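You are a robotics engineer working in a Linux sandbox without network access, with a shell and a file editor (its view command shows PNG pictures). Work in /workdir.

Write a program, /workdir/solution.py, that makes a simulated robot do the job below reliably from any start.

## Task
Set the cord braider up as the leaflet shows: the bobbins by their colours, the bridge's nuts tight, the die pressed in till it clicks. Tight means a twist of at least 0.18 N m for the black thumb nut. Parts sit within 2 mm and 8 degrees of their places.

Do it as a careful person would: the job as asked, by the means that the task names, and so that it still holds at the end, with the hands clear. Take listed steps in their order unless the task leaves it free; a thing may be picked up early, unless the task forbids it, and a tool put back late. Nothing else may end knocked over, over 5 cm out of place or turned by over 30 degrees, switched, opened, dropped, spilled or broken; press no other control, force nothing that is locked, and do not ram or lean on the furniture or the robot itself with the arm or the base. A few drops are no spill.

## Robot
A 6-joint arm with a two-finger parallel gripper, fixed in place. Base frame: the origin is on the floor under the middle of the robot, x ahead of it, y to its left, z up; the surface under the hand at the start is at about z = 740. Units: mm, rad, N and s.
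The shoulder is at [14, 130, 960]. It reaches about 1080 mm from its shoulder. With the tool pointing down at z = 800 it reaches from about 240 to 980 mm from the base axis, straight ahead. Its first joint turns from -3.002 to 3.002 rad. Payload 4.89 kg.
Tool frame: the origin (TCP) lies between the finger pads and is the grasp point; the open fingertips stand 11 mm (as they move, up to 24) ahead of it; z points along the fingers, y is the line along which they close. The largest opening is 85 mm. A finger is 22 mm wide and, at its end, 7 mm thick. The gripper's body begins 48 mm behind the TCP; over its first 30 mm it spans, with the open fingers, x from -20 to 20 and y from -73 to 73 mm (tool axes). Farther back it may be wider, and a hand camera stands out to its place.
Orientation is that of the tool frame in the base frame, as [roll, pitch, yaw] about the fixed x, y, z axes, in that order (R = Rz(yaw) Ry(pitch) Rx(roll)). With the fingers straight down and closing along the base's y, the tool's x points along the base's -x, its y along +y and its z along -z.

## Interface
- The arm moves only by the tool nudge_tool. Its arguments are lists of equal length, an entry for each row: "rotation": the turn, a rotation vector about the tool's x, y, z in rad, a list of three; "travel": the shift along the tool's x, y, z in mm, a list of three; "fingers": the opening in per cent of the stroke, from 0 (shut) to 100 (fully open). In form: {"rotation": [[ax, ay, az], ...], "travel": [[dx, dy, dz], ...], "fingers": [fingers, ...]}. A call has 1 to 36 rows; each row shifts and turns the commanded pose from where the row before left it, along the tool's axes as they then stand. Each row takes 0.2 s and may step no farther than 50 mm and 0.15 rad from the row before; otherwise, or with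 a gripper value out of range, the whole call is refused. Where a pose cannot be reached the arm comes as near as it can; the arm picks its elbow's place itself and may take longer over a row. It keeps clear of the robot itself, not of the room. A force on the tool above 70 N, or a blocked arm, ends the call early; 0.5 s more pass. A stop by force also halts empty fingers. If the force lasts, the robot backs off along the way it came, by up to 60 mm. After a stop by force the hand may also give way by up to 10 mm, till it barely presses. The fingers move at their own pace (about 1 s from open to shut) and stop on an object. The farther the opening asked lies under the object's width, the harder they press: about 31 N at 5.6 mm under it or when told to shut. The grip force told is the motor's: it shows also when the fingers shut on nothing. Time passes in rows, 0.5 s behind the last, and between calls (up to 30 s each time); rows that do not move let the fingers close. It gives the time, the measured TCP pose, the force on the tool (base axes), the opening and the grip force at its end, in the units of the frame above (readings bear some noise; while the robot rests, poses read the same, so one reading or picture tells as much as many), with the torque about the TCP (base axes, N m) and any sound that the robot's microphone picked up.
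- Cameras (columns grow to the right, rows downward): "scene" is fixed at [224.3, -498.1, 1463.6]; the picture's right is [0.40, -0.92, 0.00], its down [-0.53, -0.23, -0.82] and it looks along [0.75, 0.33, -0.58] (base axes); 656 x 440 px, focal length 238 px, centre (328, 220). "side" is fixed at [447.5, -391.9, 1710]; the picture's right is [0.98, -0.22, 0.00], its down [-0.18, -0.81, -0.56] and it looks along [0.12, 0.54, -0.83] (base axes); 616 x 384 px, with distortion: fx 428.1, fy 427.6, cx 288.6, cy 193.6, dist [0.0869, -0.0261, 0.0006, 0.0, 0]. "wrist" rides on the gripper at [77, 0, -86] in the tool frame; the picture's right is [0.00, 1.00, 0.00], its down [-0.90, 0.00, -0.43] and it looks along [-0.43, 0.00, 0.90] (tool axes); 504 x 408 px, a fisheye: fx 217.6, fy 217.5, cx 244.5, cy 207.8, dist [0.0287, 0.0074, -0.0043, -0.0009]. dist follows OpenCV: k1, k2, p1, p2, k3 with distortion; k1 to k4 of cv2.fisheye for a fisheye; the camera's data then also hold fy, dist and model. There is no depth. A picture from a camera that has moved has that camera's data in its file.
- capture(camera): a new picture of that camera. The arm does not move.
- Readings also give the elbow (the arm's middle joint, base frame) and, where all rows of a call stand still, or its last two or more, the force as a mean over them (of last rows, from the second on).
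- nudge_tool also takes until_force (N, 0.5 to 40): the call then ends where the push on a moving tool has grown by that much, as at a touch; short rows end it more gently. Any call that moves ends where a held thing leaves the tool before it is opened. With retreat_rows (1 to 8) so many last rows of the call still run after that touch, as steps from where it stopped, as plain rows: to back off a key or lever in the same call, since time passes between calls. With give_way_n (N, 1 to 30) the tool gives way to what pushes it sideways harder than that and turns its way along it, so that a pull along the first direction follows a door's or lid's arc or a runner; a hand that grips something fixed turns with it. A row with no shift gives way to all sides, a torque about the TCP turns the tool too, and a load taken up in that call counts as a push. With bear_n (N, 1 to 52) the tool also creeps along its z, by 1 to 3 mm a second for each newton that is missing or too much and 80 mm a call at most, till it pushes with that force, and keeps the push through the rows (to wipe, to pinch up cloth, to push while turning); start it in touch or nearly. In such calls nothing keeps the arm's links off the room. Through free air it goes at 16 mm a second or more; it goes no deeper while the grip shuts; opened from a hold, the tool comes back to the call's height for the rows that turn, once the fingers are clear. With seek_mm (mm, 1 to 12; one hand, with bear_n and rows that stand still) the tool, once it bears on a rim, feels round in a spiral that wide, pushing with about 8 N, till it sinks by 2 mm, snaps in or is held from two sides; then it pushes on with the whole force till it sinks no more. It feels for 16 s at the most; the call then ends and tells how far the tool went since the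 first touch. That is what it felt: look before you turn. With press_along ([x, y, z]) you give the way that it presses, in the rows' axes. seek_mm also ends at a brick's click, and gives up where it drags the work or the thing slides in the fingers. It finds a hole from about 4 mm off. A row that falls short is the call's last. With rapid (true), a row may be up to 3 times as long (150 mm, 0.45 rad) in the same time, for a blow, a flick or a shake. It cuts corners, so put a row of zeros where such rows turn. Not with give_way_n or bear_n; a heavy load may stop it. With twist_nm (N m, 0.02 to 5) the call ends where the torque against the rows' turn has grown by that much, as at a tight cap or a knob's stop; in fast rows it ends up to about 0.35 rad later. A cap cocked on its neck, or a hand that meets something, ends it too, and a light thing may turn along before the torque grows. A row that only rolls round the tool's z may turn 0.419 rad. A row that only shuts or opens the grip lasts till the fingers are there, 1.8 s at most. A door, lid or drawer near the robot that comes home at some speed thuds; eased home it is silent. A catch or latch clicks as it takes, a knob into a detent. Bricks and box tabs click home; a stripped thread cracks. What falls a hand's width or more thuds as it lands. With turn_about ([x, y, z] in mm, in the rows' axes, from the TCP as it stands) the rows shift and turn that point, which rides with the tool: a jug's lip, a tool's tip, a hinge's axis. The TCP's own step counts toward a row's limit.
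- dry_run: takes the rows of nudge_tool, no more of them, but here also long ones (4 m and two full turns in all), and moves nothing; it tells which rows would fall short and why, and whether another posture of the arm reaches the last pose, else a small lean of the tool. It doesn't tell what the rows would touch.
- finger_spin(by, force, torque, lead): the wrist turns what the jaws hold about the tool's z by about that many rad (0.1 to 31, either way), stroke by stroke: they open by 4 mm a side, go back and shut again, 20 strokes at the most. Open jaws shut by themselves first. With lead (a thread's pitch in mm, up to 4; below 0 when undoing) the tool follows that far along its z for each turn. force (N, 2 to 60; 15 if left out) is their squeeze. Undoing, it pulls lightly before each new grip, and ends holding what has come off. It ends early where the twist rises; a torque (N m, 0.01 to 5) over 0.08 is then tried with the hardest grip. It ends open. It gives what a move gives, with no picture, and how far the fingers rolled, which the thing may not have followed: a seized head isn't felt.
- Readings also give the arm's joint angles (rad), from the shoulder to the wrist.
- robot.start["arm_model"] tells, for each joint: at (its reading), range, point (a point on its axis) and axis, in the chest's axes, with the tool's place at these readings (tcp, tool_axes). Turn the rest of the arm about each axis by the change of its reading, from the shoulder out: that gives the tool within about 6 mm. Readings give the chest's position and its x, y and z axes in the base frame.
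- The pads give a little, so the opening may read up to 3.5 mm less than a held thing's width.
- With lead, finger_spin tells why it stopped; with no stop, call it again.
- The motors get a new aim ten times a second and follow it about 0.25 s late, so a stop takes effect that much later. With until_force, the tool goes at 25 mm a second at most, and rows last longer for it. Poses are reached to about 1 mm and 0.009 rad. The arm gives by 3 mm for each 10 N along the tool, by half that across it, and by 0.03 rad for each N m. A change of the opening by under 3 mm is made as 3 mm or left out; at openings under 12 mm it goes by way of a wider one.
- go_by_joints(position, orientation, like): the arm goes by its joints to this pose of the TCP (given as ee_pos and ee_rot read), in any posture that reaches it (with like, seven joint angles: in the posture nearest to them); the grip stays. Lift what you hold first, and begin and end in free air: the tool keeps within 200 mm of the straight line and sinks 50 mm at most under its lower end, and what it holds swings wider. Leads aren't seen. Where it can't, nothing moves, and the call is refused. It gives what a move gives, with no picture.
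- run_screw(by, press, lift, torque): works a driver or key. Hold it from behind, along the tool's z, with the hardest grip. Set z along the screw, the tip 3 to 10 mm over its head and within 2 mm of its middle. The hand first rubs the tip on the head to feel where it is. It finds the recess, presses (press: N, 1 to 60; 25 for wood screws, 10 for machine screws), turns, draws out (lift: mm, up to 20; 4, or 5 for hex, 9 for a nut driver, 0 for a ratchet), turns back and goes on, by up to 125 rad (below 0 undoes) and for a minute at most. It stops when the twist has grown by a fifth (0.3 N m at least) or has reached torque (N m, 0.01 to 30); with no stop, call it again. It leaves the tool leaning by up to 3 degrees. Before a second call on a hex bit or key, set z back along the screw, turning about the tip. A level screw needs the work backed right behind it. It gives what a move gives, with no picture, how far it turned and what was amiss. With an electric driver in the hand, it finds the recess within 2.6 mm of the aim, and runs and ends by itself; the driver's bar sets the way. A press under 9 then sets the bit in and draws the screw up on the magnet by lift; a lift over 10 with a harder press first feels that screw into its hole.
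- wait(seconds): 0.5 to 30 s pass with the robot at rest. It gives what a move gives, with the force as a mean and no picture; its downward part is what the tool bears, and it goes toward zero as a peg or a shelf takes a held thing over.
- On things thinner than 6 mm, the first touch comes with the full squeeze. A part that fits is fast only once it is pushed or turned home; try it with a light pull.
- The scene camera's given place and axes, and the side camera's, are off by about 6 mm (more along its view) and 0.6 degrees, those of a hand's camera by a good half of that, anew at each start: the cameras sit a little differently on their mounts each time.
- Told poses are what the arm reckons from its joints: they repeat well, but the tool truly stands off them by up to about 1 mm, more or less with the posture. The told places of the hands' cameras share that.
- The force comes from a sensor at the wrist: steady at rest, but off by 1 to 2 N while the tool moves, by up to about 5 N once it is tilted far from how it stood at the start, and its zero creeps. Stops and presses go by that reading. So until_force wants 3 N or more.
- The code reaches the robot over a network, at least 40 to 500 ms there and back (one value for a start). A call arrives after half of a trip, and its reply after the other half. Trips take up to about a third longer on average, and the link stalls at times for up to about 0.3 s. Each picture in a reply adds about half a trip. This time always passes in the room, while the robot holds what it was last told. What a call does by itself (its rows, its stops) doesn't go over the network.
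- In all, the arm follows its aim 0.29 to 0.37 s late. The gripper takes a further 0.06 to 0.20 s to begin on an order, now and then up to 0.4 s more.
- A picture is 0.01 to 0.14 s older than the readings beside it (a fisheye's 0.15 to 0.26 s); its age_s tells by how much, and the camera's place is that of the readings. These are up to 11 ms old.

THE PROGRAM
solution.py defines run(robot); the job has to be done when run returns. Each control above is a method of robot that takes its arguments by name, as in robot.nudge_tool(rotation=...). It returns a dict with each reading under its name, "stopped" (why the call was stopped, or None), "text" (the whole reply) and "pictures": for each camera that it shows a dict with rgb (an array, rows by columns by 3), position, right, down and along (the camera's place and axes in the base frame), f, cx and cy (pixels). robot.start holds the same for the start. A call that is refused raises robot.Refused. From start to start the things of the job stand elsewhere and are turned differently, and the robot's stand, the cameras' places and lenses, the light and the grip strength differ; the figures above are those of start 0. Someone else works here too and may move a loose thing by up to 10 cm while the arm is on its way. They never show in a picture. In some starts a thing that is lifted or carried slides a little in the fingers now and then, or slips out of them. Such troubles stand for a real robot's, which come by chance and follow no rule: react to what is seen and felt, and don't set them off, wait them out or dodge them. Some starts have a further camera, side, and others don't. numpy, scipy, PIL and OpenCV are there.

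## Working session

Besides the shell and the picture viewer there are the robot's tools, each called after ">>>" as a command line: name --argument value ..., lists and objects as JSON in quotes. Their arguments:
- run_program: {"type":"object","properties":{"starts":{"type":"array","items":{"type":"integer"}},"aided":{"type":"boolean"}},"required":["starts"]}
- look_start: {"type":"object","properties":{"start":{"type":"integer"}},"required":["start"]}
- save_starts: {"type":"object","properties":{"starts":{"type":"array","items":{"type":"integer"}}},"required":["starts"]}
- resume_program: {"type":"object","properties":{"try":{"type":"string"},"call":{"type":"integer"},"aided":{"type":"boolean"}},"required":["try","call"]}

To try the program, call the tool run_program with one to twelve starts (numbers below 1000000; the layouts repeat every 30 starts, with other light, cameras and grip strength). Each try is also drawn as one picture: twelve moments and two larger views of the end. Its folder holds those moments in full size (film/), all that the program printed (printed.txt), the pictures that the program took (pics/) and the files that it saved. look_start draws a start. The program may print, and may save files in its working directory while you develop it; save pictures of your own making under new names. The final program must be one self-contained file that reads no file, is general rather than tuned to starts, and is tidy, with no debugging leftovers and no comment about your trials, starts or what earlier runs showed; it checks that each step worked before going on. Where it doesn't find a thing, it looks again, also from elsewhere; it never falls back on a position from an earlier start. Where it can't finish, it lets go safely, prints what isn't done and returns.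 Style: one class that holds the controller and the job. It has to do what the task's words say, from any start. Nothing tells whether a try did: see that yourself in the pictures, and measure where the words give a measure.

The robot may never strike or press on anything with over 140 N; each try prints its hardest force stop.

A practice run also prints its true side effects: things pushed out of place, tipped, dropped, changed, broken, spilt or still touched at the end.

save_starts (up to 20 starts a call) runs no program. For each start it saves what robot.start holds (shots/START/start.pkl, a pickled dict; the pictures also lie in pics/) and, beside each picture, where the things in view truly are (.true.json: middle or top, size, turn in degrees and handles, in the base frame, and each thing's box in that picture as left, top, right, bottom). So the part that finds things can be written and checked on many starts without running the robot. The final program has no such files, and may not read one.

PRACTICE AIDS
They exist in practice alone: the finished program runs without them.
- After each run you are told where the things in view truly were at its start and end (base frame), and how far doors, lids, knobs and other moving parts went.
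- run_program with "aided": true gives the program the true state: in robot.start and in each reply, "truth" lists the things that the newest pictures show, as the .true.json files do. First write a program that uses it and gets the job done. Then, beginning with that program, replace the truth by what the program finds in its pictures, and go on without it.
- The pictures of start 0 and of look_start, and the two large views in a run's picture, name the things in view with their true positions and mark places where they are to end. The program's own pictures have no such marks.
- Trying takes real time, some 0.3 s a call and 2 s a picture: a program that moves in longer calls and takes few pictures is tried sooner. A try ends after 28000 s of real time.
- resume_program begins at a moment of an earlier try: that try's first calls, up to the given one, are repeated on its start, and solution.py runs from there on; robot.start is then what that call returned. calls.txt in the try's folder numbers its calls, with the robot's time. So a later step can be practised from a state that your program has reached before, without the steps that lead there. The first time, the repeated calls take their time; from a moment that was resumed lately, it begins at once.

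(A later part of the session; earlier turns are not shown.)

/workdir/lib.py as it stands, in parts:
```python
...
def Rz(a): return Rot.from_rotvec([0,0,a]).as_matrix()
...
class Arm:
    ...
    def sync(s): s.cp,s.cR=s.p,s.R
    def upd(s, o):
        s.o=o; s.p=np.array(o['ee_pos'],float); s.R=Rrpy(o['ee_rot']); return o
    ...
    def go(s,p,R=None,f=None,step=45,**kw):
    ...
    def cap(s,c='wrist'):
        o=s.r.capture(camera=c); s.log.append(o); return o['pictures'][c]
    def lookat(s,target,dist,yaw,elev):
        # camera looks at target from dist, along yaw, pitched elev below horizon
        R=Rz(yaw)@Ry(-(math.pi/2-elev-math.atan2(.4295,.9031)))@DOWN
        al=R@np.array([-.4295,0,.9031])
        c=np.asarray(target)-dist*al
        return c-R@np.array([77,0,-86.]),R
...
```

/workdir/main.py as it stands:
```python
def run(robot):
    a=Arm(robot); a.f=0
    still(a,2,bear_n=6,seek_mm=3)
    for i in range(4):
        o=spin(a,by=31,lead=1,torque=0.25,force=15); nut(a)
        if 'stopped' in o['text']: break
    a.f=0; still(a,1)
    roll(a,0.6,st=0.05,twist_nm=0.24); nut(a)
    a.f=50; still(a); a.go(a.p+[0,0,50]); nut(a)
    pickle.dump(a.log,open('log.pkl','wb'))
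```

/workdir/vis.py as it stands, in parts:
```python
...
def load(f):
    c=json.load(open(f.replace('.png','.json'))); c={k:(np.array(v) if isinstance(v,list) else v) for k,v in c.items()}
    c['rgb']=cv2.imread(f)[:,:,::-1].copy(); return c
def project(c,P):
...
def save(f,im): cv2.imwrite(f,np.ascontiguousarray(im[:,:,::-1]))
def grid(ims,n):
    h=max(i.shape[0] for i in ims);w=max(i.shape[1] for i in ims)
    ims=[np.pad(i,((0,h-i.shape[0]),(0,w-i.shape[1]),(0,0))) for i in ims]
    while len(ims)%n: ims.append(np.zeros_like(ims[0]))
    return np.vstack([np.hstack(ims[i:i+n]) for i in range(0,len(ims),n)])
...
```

>>> resume_program --try "runs/010_start0" --call 30 --aided true

```text
start 0: the program ran to its end; ended at 215 s after 13 calls; force stops 0; side effects: none; picture: runs/013_start0/film.png
truly, at the start (base frame, mm): scarlet bobbin middle [548.0, 250.0, 768.0], turned -18.0 degrees; ivory bobbin middle [502.0, 425.0, 768.0], turned -148.0 degrees; navy bobbin middle [903.0, 439.0, 768.0], turned 10.0 degrees; lemon bobbin middle [718.0, 279.0, 768.0], turned -92.0 degrees; ivory bobbin middle [805.0, 276.0, 771.0], turned -166.0 degrees; scarlet bobbin middle [748.0, 397.0, 776.0], turned -90.0 degrees; lemon bobbin middle [681.0, 467.0, 768.0], turned 76.0 degrees; navy bobbin middle [531.0, 329.0, 768.0], turned 101.0 degrees; die bridge middle [721.0, -58.0, 762.0], turned -3.0 degrees; black thumb nut middle [462.0, -137.0, 747.0], turned 93.0 degrees; black thumb nut middle [713.0, -188.0, 747.0], turned 122.0 degrees; braiding die middle [737.0, -117.0, 759.0], turned -86.0 degrees
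truly, at the end (base frame, mm): scarlet bobbin middle [548.0, 250.0, 768.0], turned -18.0 degrees; ivory bobbin middle [502.0, 425.0, 768.0], turned -148.0 degrees; navy bobbin middle [903.0, 439.0, 768.0], turned 10.0 degrees; lemon bobbin middle [718.0, 279.0, 768.0], turned -92.0 degrees; ivory bobbin middle [805.0, 276.0, 771.0], turned -166.0 degrees; scarlet bobbin middle [748.0, 397.0, 776.0], turned -90.0 degrees; lemon bobbin middle [681.0, 467.0, 768.0], turned 76.0 degrees; navy bobbin middle [531.0, 329.0, 768.0], turned 101.0 degrees; die bridge middle [718.0, 125.0, 894.0], turned 90.0 degrees; black thumb nut middle [718.0, 5.0, 905.0], turned -25.0 degrees; black thumb nut middle [713.0, -188.0, 747.0], turned 122.0 degrees; braiding die middle [737.0, -117.0, 759.0], turned -86.0 degrees; bridge board middle [719.0, -85.0, 749.0], turned -93.0 degrees; braider leaflet middle [978.0, 104.0, 873.0], turned -89.0 degrees; pinion spindle middle [713.0, -255.0, 775.0], turned -90.0 degrees; brass bush middle [603.0, -255.0, 754.0], turned -90.0 degrees
still {'bear_n': 6, 'seek_mm': 3} [718.2   5.8 932.4] F [0.6, -0.2, 0.9] w 26.0 t 46.2 mean force: [0.19, 0.57, 4.51] | ft_torque: [0.1, -0.01, 0.03] | grip_force: 30.5 | the tool went since the first touch: [1.3, 1.7, -7.7] | stopped in row 2: it sank and bears again, or is held from two sides; the commanded pose is now the measured one
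spin {'by': 31, 'lead': 1, 'torque': 0.25, 'force': 15} [717.9   5.3 931.4] [3.141, -0.003, 0.349] F [0.2, 0.0, -0.1] w 38.8 t 110.0 2.595 mean force: [0.07, -0.13, -0.05] | ft_torque: [-0.02, 0.01, 0.03] | grip_force: 0.0 | fingers rolled: 16.93 | strokes: 6
[([718.0, 5.0, 908.0], 114.0, 0), ([713.0, -188.0, 747.0], 122.0, 0)]
spin {'by': 31, 'lead': 1, 'torque': 0.25, 'force': 15} [718.    5.7 930.6] [3.126, -0.003, 0.347] F [0.1, -0.4, 0.2] w 38.8 t 172.6 2.602 mean force: [0.26, -0.39, 0.08] | ft_torque: [0.06, 0.0, 0.03] | grip_force: 0.1 | fingers rolled: 15.708 | strokes: 6
[([718.0, 5.0, 906.0], -66.0, 0), ([713.0, -188.0, 747.0], 122.0, 0)]
spin {'by': 31, 'lead': 1, 'torque': 0.25, 'force': 15} [718.2   5.6 930.1] [3.14, 0.009, 1.939] F [0.3, 0.0, 0.4] w 39.3 t 208.5 1.009 mean force: [0.21, 0.03, 0.41] | ft_torque: [-0.01, 0.05, 0.03] | grip_force: 0.1 | fingers rolled: 5.358 | strokes: 4 | stopped: the twist at the wrist rose to the torque asked for
[([718.0, 5.0, 905.0], -25.0, 0), ([713.0, -188.0, 747.0], 122.0, 0)]
still {} [718.2   5.6 930.1] F [-0.3, -0.5, 1.1] w 25.2 t 210.8 mean force: [0.15, 0.03, 0.58] | ft_torque: [-0.02, 0.06, 0.01] | grip_force: 30.3
roll 0.6 {'twist_nm': 0.24} [718.2   5.5 930.1] [3.14, 0.009, 1.91] F [0.7, -0.5, 0.2] w 25.2 t 211.9 1.038 ft_torque: [0.04, 0.08, -0.17] | grip_force: 30.2 | stopped in row 3: the torque grew by the amount asked; the commanded pose is now the measured one
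[([718.0, 5.0, 905.0], -25.0, 0), ([713.0, -188.0, 747.0], 122.0, 0)]
still {} [718.2   5.5 930.1] F [0.4, -0.3, 0.6] w 42.3 t 213.3 mean force: [0.31, -0.4, 0.28] | ft_torque: [0.04, 0.05, 0.03] | grip_force: 0.0
go [718.2   5.5 980.1] -> [717.7   5.5 980.3] [3.14, 0.009, 1.911] F [-0.3, -0.2, -0.5] w 42.3 t 214.5 
[([718.0, 5.0, 905.0], -25.0, 0), ([713.0, -188.0, 747.0], 122.0, 0)]
```

```bash
cd /workdir; head -3 runs/013*/printed.txt | cut -c1-900
```

```text
still {'bear_n': 6, 'seek_mm': 3} [718.2   5.8 932.4] F [0.6, -0.2, 0.9] w 26.0 t 46.2 mean force: [0.19, 0.57, 4.51] | ft_torque: [0.1, -0.01, 0.03] | grip_force: 30.5 | the tool went since the first touch: [1.3, 1.7, -7.7] | stopped in row 2: it sank and bears again, or is held from two sides; the commanded pose is now the measured one
spin {'by': 31, 'lead': 1, 'torque': 0.25, 'force': 15} [717.9   5.3 931.4] [3.141, -0.003, 0.349] F [0.2, 0.0, -0.1] w 38.8 t 110.0 2.595 mean force: [0.07, -0.13, -0.05] | ft_torque: [-0.02, 0.01, 0.03] | grip_force: 0.0 | fingers rolled: 16.93 | strokes: 6
[([718.0, 5.0, 908.0], 114.0, 0), ([713.0, -188.0, 747.0], 122.0, 0)]
```

```bash
cd /workdir
cat > c0.py <<'EOF'
from vis import *
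import pickle
def green(rgb):
    f=rgb.astype(np.float32)+4; l=np.log(f)
    m=rgb.min(2)>40
    l=l-np.median((l-l.mean(2,keepdims=True))[m],0)
    return np.clip((l[...,1]-l[...,0]-.08)/.12,0,1)*np.clip((l[...,1]-l[...,2]+.04)/.06,0,1)
S=5.
def coarse(c):
    xs=np.arange(-500,1250,S); ys=np.arange(-1200,1200,S)
    P=np.stack(np.broadcast_arrays(xs[None],ys[:,None],772.),-1)
    uv=project(c,P).astype(np.float32); uv[(P-c['position'])@c['along']<100]=-9
    G=cv2.remap(green(c['rgb']),uv[...,0],uv[...,1],cv2.INTER_LINEAR)
    g=np.arange(-36,37)*S; best=(-9,)
    for a in np.radians(np.arange(0,180,5)):
        u=g[None]*np.cos(a)+g[:,None]*np.sin(a); v=-g[None]*np.sin(a)+g[:,None]*np.cos(a); r=np.hypot(u,v)
        box=(abs(u)<110)&(abs(v)<135); pos=box&(r>105); neg=(r<95)|((abs(u)<150)&(abs(v)<175)&~((abs(u)<125)&(abs(v)<150)))
        s=cv2.filter2D(G,-1,(pos/pos.sum()-neg/neg.sum()).astype(np.float32))
        i,j=np.unravel_index(s.argmax(),s.shape)
        if s[i,j]>best[0]: best=(round(float(s[i,j]),2),int(xs[j]),int(ys[i]),int(round(np.degrees(a))))
    return best
if __name__=='__main__':
  for s in range(30):
    d=pickle.load(open(f'shots/{s}/start.pkl','rb'))
    print(s,[coarse(c) for c in d['pictures'].values()])
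EOF
python3 c0.py
```

```text
0 [(0.7, 715, 140, 0), (0.44, 705, 125, 0), (0.8, 720, 135, 0)]
1 [(0.69, 415, 590, 45), (0.7, 420, 595, 45), (0.78, 415, 590, 45)]
2 [(0.78, 670, -480, 135), (0.6, 660, -500, 135), (0.8, 655, -485, 135)]
3 [(0.73, 455, 630, 45), (0.8, 450, 625, 45), (0.74, 450, 620, 45)]
4 [(0.69, 395, 565, 45), (0.77, 385, 560, 45), (0.79, 385, 560, 45)]
5 [(0.61, 310, 650, 45), (0.74, 310, 625, 45), (0.71, 320, 655, 45)]
6 [(0.63, 710, 215, 0), (0.49, 715, 225, 0), (0.74, 720, 235, 0)]
7 [(0.65, 495, 525, 45), (0.58, 485, 520, 45), (0.82, 490, 520, 45)]
8 [(0.64, 795, 175, 175), (0.66, 765, 170, 0), (0.75, 770, 175, 0)]
9 [(0.63, 825, 195, 0), (0.44, 805, 175, 0), (0.82, 815, 165, 0)]
10 [(0.81, 705, 115, 0), (0.74, 720, 120, 0), (0.66, 720, 130, 0)]
11 [(0.62, 475, 580, 45), (0.57, 475, 595, 45), (0.75, 490, 600, 45)]
12 [(0.65, 415, 595, 45), (0.62, 420, 595, 45), (0.78, 415, 620, 45)]
13 [(0.66, 715, 225, 0), (0.76, 710, 225, 0), (0.75, 725, 240, 0)]
14 [(0.71, 595, -490, 135), (0.7, 595, -495, 135), (0.82, 600, -500, 135)]
15 [(0.5, 375, 595, 45), (0.72, 390, 640, 45), (0.71, 390, 630, 45)]
16 [(0.78, 775, 80, 0), (0.41, 755, 70, 0), (0.85, 770, 70, 0)]
17 [(0.63, 455, 630, 45), (0.57, 455, 625, 45), (0.78, 455, 640, 45)]
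18 [(0.66, 420, 605, 45), (0.73, 425, 595, 45), (0.72, 420, 600, 45)]
19 [(0.75, 815, 80, 0), (0.27, 810, 70, 5), (0.72, 825, 70, 0)]
20 [(0.72, 730, 290, 0), (0.58, 715, 275, 0), (0.74, 715, 275, 0)]
21 [(0.73, 700, 110, 0), (0.8, 715, 125, 0), (0.77, 720, 125, 0)]
22 [(0.48, 530, 620, 45), (0.45, 525, 625, 50), (0.77, 520, 630, 45)]
23 [(0.74, 635, 70, 0), (0.79, 665, 75, 0), (0.83, 675, 75, 0)]
24 [(0.46, 380, 695, 40), (0.68, 385, 705, 45), (0.74, 385, 695, 45)]
25 [(0.59, 460, 565, 45), (0.66, 455, 560, 45), (0.81, 455, 565, 45)]
26 [(0.71, 705, 115, 0), (0.59, 715, 125, 0), (0.83, 720, 125, 0)]
27 [(0.47, 320, 635, 45), (0.68, 320, 625, 45), (0.75, 315, 635, 45)]
28 [(0.57, 825, 185, 175), (0.6, 810, 170, 0), (0.83, 815, 175, 0)]
29 [(0.73, 310, 640, 45), (0.7, 315, 625, 45), (0.81, 320, 625, 45)]/workdir/c0.py:12: RuntimeWarning: overflow encountered in cast
  uv=project(c,P).astype(np.float32); uv[(P-c['position'])@c['along']<100]=-9
```

```bash
cd /workdir; cat > main.py <<'EOF'
def project(c,P):
    P=np.asarray(P,float); d=P-c['position']; x=d@c['right'];y=d@c['down'];z=d@c['along']
    if c.get('model')=='fisheye':
        r=np.hypot(x,y)+1e-9; th=np.arctan2(r,z); k=c['dist']; t2=th*th
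        td=th*(1+t2*(k[0]+t2*(k[1]+t2*(k[2]+t2*k[3])))); u=x/r*td; v=y/r*td
    else:
        z=np.maximum(z,50); u=np.clip(x/z,-2,2); v=np.clip(y/z,-2,2)
        if 'dist' in c:
            k1,k2,p1,p2,k3=c['dist']; r2=np.minimum(u*u+v*v,1.2); g=1+r2*(k1+r2*(k2+r2*k3))
            u,v=u*g+2*p1*u*v+p2*(r2+2*u*u), v*g+p1*(r2+2*v*v)+2*p2*u*v
    return np.stack([c['cx']+c['f']*u,c['cy']+c.get('fy',c['f'])*v],-1)
EOF
sed -n '/^def green/,/return best/p' c0.py >> main.py
cat >> main.py <<'EOF'
def run(robot):
    import io,contextlib
    a=Arm(robot)
    s,x,y,d=max(coarse(c) for c in robot.start['pictures'].values())
    yaw=math.radians(d)
    if math.cos(yaw)*x+math.sin(yaw)*y<0: yaw-=math.pi
    C=np.array([x,y,0.]); Q=Rz(yaw); err=[]
    truth={}
    with contextlib.redirect_stdout(io.StringIO()):
      for (u,v,z),dy,el in (((-130,0,1090),0,64.5),((-150,230,1070),0,64.5),((40,270,1090),-55,72),((-30,130,1090),55,64.5),((-30,-190,1080),75,64.5),((-120,-230,1040),0,64.5),((-150,-60,1010),0,38),((40,-90,1010),0,52)):
        p,R=a.lookat(C+Q@[u,v,z],0,yaw+math.radians(dy),math.radians(el))
        a.go(p,R); err.append(round(float(np.linalg.norm(a.p-p)),1))
        if err[-1]>3: a.sync()
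        a.upd(robot.wait(seconds=.5)); a.cap(); o=a.log[-1]; o['ee_pos'],o['ee_rot']=a.o['ee_pos'],a.o['ee_rot']
        for t in o.get('truth',[]): truth[(t['name'],tuple(t['centre']))]=t
    print(err)
    pickle.dump(dict(coarse=(x,y,yaw),views=[dict(o['pictures']['wrist'],ee_pos=o['ee_pos'],ee_rot=o['ee_rot']) for o in a.log],truth=list(truth.values())),open('survey.pkl','wb'))
EOF
cat lib.py main.py > solution.py
```

```text
(no output)
```

>>> run_program --starts '[1,2,19,28]' --aided true

```text
start 1: the program ran to its end; ended at 35 s after 24 calls; force stops 0; side effects: none; picture: runs/014_start1/film.png
truly, at the start (base frame, mm): scarlet bobbin middle [252.0, 707.0, 776.0], turned -45.0 degrees; ivory bobbin middle [64.0, 642.0, 768.0], turned -87.0 degrees; navy bobbin middle [291.0, 912.0, 755.0], turned 28.0 degrees; lemon bobbin middle [334.0, 728.0, 771.0], turned -150.0 degrees; ivory bobbin middle [343.0, 799.0, 776.0], turned -45.0 degrees; scarlet bobbin middle [225.0, 857.0, 768.0], turned -16.0 degrees; lemon bobbin middle [223.0, 759.0, 776.0], turned -24.0 degrees; navy bobbin middle [178.0, 586.0, 768.0], turned -174.0 degrees; die bridge middle [559.0, 462.0, 762.0], turned 43.0 degrees; black thumb nut middle [364.0, 316.0, 747.0], turned 161.0 degrees; black thumb nut middle [579.0, 367.0, 751.0], turned 111.0 degrees; braiding die middle [682.0, 421.0, 749.0], turned 43.0 degrees; bobbin board middle [252.0, 753.0, 751.0], turned -45.0 degrees
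truly, at the end (base frame, mm): scarlet bobbin middle [252.0, 707.0, 776.0], turned -45.0 degrees; ivory bobbin middle [64.0, 642.0, 768.0], turned -87.0 degrees; navy bobbin middle [291.0, 912.0, 755.0], turned 28.0 degrees; lemon bobbin middle [334.0, 728.0, 771.0], turned -150.0 degrees; ivory bobbin middle [343.0, 799.0, 776.0], turned -45.0 degrees; scarlet bobbin middle [225.0, 857.0, 768.0], turned -16.0 degrees; lemon bobbin middle [223.0, 759.0, 776.0], turned -24.0 degrees; navy bobbin middle [178.0, 586.0, 768.0], turned -174.0 degrees; die bridge middle [559.0, 462.0, 762.0], turned 43.0 degrees; black thumb nut middle [364.0, 316.0, 747.0], turned 161.0 degrees; black thumb nut middle [579.0, 367.0, 751.0], turned 111.0 degrees; braiding die middle [682.0, 421.0, 749.0], turned 43.0 degrees; braider leaflet middle [610.0, 778.0, 873.0], turned -44.0 degrees; bridge board middle [577.0, 442.0, 749.0], turned -47.0 degrees; pinion spindle middle [684.0, 324.0, 775.0], turned -45.0 degrees; drive gear middle [791.0, 352.0, 786.0], turned -45.0 degrees
[0.7, 0.7, 1.4, 0.5, 0.9, 0.8, 0.3, 0.9]

start 2: the program ran to its end; ended at 31 s after 24 calls; force stops 0; side effects: none; picture: runs/014_start2/film.png
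truly, at the start (base frame, mm): scarlet bobbin middle [787.0, -393.0, 768.0], turned -99.0 degrees; ivory bobbin middle [788.0, -227.0, 776.0], turned -135.0 degrees; navy bobbin middle [988.0, -446.0, 768.0], turned -75.0 degrees; lemon bobbin middle [835.0, -364.0, 776.0], turned -135.0 degrees; ivory bobbin middle [899.0, -428.0, 776.0], turned 132.0 degrees; scarlet bobbin middle [923.0, -282.0, 755.0], turned -49.0 degrees; lemon bobbin middle [876.0, -228.0, 755.0], turned -36.0 degrees; navy bobbin middle [631.0, -204.0, 768.0], turned -133.0 degrees; die bridge middle [530.0, -627.0, 762.0], turned -45.0 degrees; black thumb nut middle [277.0, -526.0, 747.0], turned 150.0 degrees; black thumb nut middle [433.0, -648.0, 751.0], turned 179.0 degrees; braiding die middle [550.0, -803.0, 749.0], turned 129.0 degrees
truly, at the end (base frame, mm): scarlet bobbin middle [787.0, -393.0, 768.0], turned -99.0 degrees; ivory bobbin middle [788.0, -227.0, 776.0], turned -135.0 degrees; navy bobbin middle [988.0, -446.0, 768.0], turned -75.0 degrees; lemon bobbin middle [835.0, -364.0, 776.0], turned -135.0 degrees; ivory bobbin middle [899.0, -428.0, 776.0], turned 132.0 degrees; scarlet bobbin middle [923.0, -282.0, 755.0], turned -49.0 degrees; lemon bobbin middle [876.0, -228.0, 755.0], turned -36.0 degrees; navy bobbin middle [631.0, -204.0, 768.0], turned -133.0 degrees; die bridge middle [530.0, -627.0, 762.0], turned -45.0 degrees; black thumb nut middle [277.0, -526.0, 747.0], turned 150.0 degrees; black thumb nut middle [433.0, -648.0, 751.0], turned 179.0 degrees; braiding die middle [550.0, -803.0, 749.0], turned 129.0 degrees; braider leaflet middle [854.0, -679.0, 873.0], turned -134.0 degrees; bridge board middle [511.0, -646.0, 749.0], turned -135.0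 degrees; pinion spindle middle [394.0, -755.0, 775.0], turned -135.0 degrees; drive gear middle [423.0, -861.0, 786.0], turned -135.0 degrees
[0.7, 0.7, 23.4, 0.9, 1.8, 1.2, 2.2, 0.5]

start 19: the program ran to its end; ended at 31 s after 24 calls; force stops 0; side effects: none; picture: runs/014_start19/film.png
truly, at the start (base frame, mm): scarlet bobbin middle [816.0, 249.0, 755.0], turned 3.0 degrees; ivory bobbin middle [742.0, 381.0, 776.0], turned -175.0 degrees; navy bobbin middle [1013.0, 369.0, 768.0], turned -57.0 degrees; lemon bobbin middle [960.0, 248.0, 755.0], turned -43.0 degrees; ivory bobbin middle [980.0, 311.0, 755.0], turned -92.0 degrees; scarlet bobbin middle [846.0, 368.0, 776.0], turned -92.0 degrees; lemon bobbin middle [796.0, 418.0, 766.0], turned 171.0 degrees; navy bobbin middle [751.0, 228.0, 770.0], turned 164.0 degrees; die bridge middle [818.0, -118.0, 762.0], turned 0.0 degrees; black thumb nut middle [597.0, -172.0, 747.0], turned 141.0 degrees; black thumb nut middle [818.0, -241.0, 747.0], turned 5.0 degrees; braiding die middle [902.0, -228.0, 749.0], turned -127.0 degrees
truly, at the end (base frame, mm): scarlet bobbin middle [816.0, 249.0, 755.0], turned 3.0 degrees; ivory bobbin middle [742.0, 381.0, 776.0], turned -175.0 degrees; navy bobbin middle [1013.0, 369.0, 768.0], turned -57.0 degrees; lemon bobbin middle [960.0, 248.0, 755.0], turned -43.0 degrees; ivory bobbin middle [980.0, 311.0, 755.0], turned -92.0 degrees; scarlet bobbin middle [846.0, 368.0, 776.0], turned -92.0 degrees; lemon bobbin middle [796.0, 418.0, 766.0], turned 171.0 degrees; navy bobbin middle [751.0, 228.0, 770.0], turned 164.0 degrees; die bridge middle [818.0, -118.0, 762.0], turned 0.0 degrees; black thumb nut middle [597.0, -172.0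, 747.0], turned 141.0 degrees; black thumb nut middle [818.0, -241.0, 747.0], turned 5.0 degrees; braiding die middle [902.0, -228.0, 749.0], turned -127.0 degrees; braider leaflet middle [1082.0, 57.0, 873.0], turned -92.0 degrees; bridge board middle [818.0, -145.0, 749.0], turned -90.0 degrees; pinion spindle middle [813.0, -305.0, 775.0], turned -90.0 degrees; drive gear middle [908.0, -360.0, 786.0], turned -90.0 degrees
[1.3, 0.6, 15.4, 0.6, 2.4, 2.2, 1.5, 0.9]

start 28: the program ran to its end; ended at 33 s after 24 calls; force stops 0; side effects: none; picture: runs/014_start28/film.png
truly, at the start (base frame, mm): scarlet bobbin middle [671.0, 247.0, 768.0], turned -124.0 degrees; ivory bobbin middle [601.0, 433.0, 768.0], turned -49.0 degrees; navy bobbin middle [1051.0, 364.0, 768.0], turned -166.0 degrees; lemon bobbin middle [859.0, 326.0, 768.0], turned -75.0 degrees; ivory bobbin middle [928.0, 338.0, 771.0], turned -135.0 degrees; scarlet bobbin middle [989.0, 479.0, 768.0], turned 20.0 degrees; lemon bobbin middle [764.0, 441.0, 776.0], turned 124.0 degrees; navy bobbin middle [612.0, 278.0, 768.0], turned 90.0 degrees; die bridge middle [818.0, -18.0, 762.0], turned 0.0 degrees; black thumb nut middle [697.0, -104.0, 749.0], turned 93.0 degrees; black thumb nut middle [828.0, -118.0, 747.0], turned 140.0 degrees; braiding die middle [900.0, -107.0, 749.0], turned -40.0 degrees; brass bush middle [703.0, -205.0, 754.0], turned -90.0 degrees; bridge board middle [818.0, -45.0, 749.0], turned -90.0 degrees
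truly, at the end (base frame, mm): scarlet bobbin middle [671.0, 247.0, 768.0], turned -124.0 degrees; ivory bobbin middle [601.0, 433.0, 768.0], turned -49.0 degrees; navy bobbin middle [1051.0, 364.0, 768.0], turned -166.0 degrees; lemon bobbin middle [859.0, 326.0, 768.0], turned -75.0 degrees; ivory bobbin middle [928.0, 338.0, 771.0], turned -135.0 degrees; scarlet bobbin middle [989.0, 479.0, 768.0], turned 20.0 degrees; lemon bobbin middle [764.0, 441.0, 776.0], turned 124.0 degrees; navy bobbin middle [612.0, 278.0, 768.0], turned 90.0 degrees; die bridge middle [818.0, -18.0, 762.0], turned 0.0 degrees; black thumb nut middle [697.0, -104.0, 749.0], turned 93.0 degrees; black thumb nut middle [828.0, -118.0, 747.0], turned 140.0 degrees; braiding die middle [900.0, -107.0, 749.0], turned -40.0 degrees; braider leaflet middle [1086.0, 51.0, 873.0], turned -90.0 degrees; bridge board middle [818.0, -45.0, 749.0], turned -90.0 degrees; pinion spindle middle [813.0, -205.0, 775.0], turned -90.0 degrees; drive gear middle [908.0, -260.0, 786.0], turned -90.0 degrees
[0.6, 0.7, 53.0, 0.4, 1.0, 0.9, 1.2, 1.0]
```

```bash
cd /workdir; ls runs; python3 -c "
from vis import *
import pickle
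d=pickle.load(open(glob.glob('runs/*_start19/survey.pkl')[0],'rb'))
save('v/a.png',grid([c['rgb'][::-1,::-1] for c in d['views']],4))
"
```

```text
003_start1
004_start0
005_start0
006_start0
007_start0
008_start0
009_start0
010_start0
011_start0
012_start0
013_start0
014_start1
014_start19
014_start2
014_start28
```

View /workdir/v/a.png

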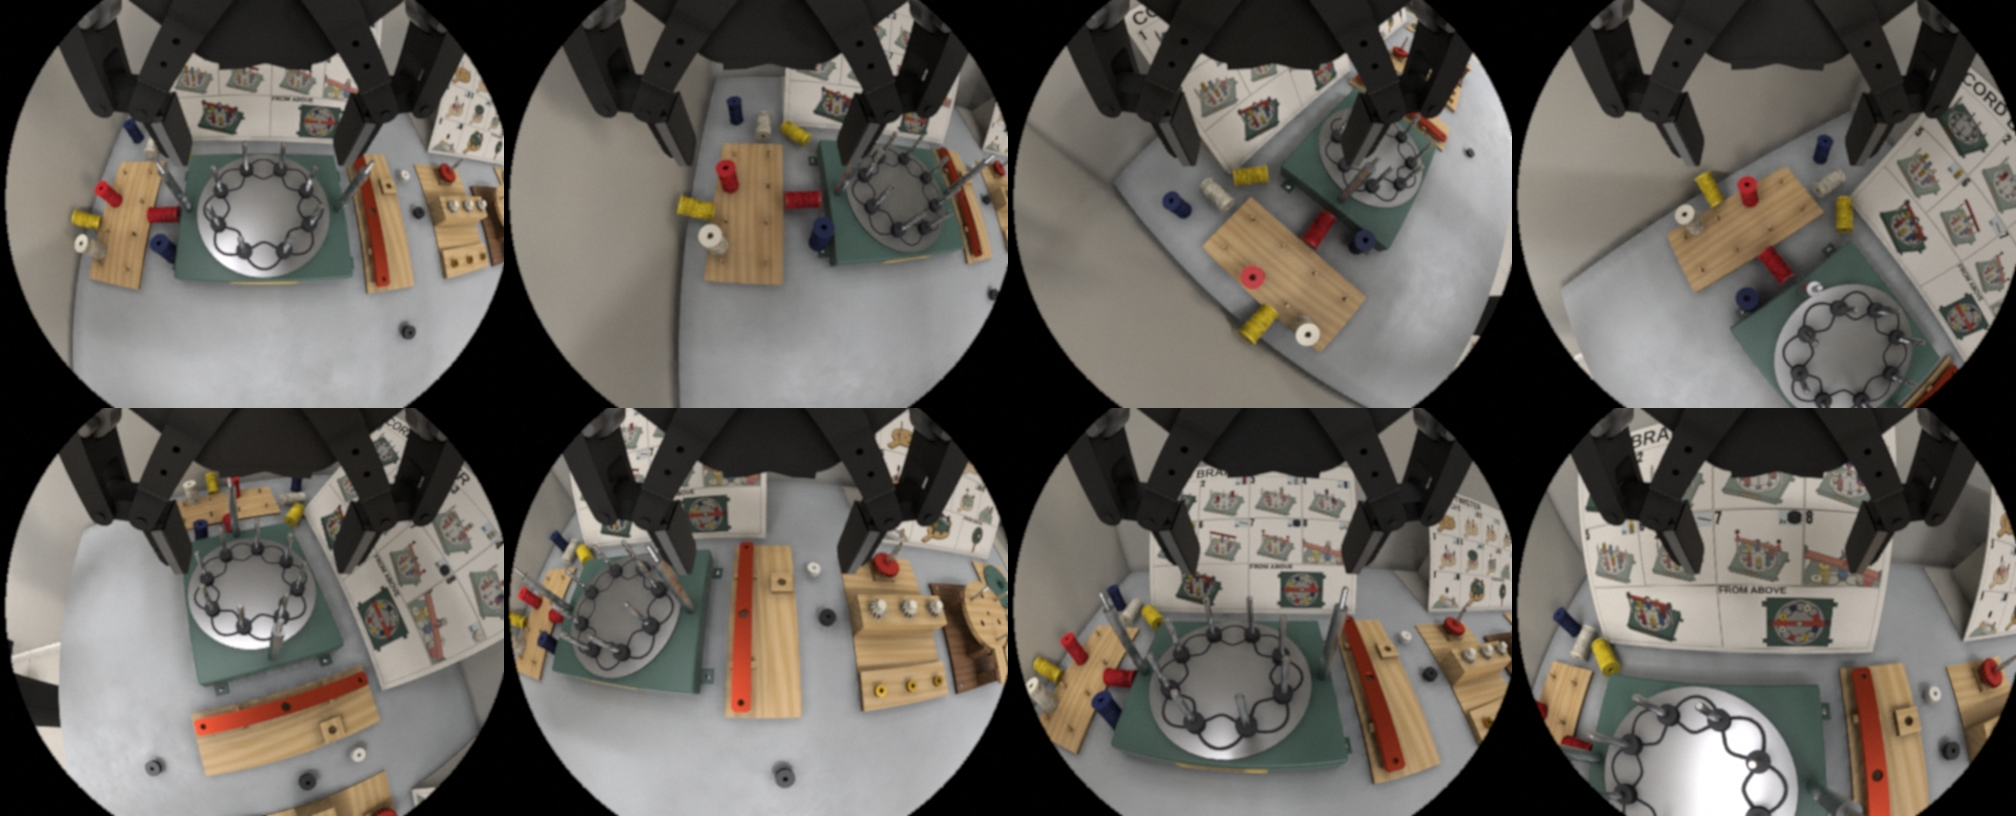

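```bash
cd /workdir; sed -i 's/((40,270,1090),-55,72)/((-10,270,1070),-50,66)/' main.py; cat lib.py main.py > solution.py
```

```text
(no output)
```

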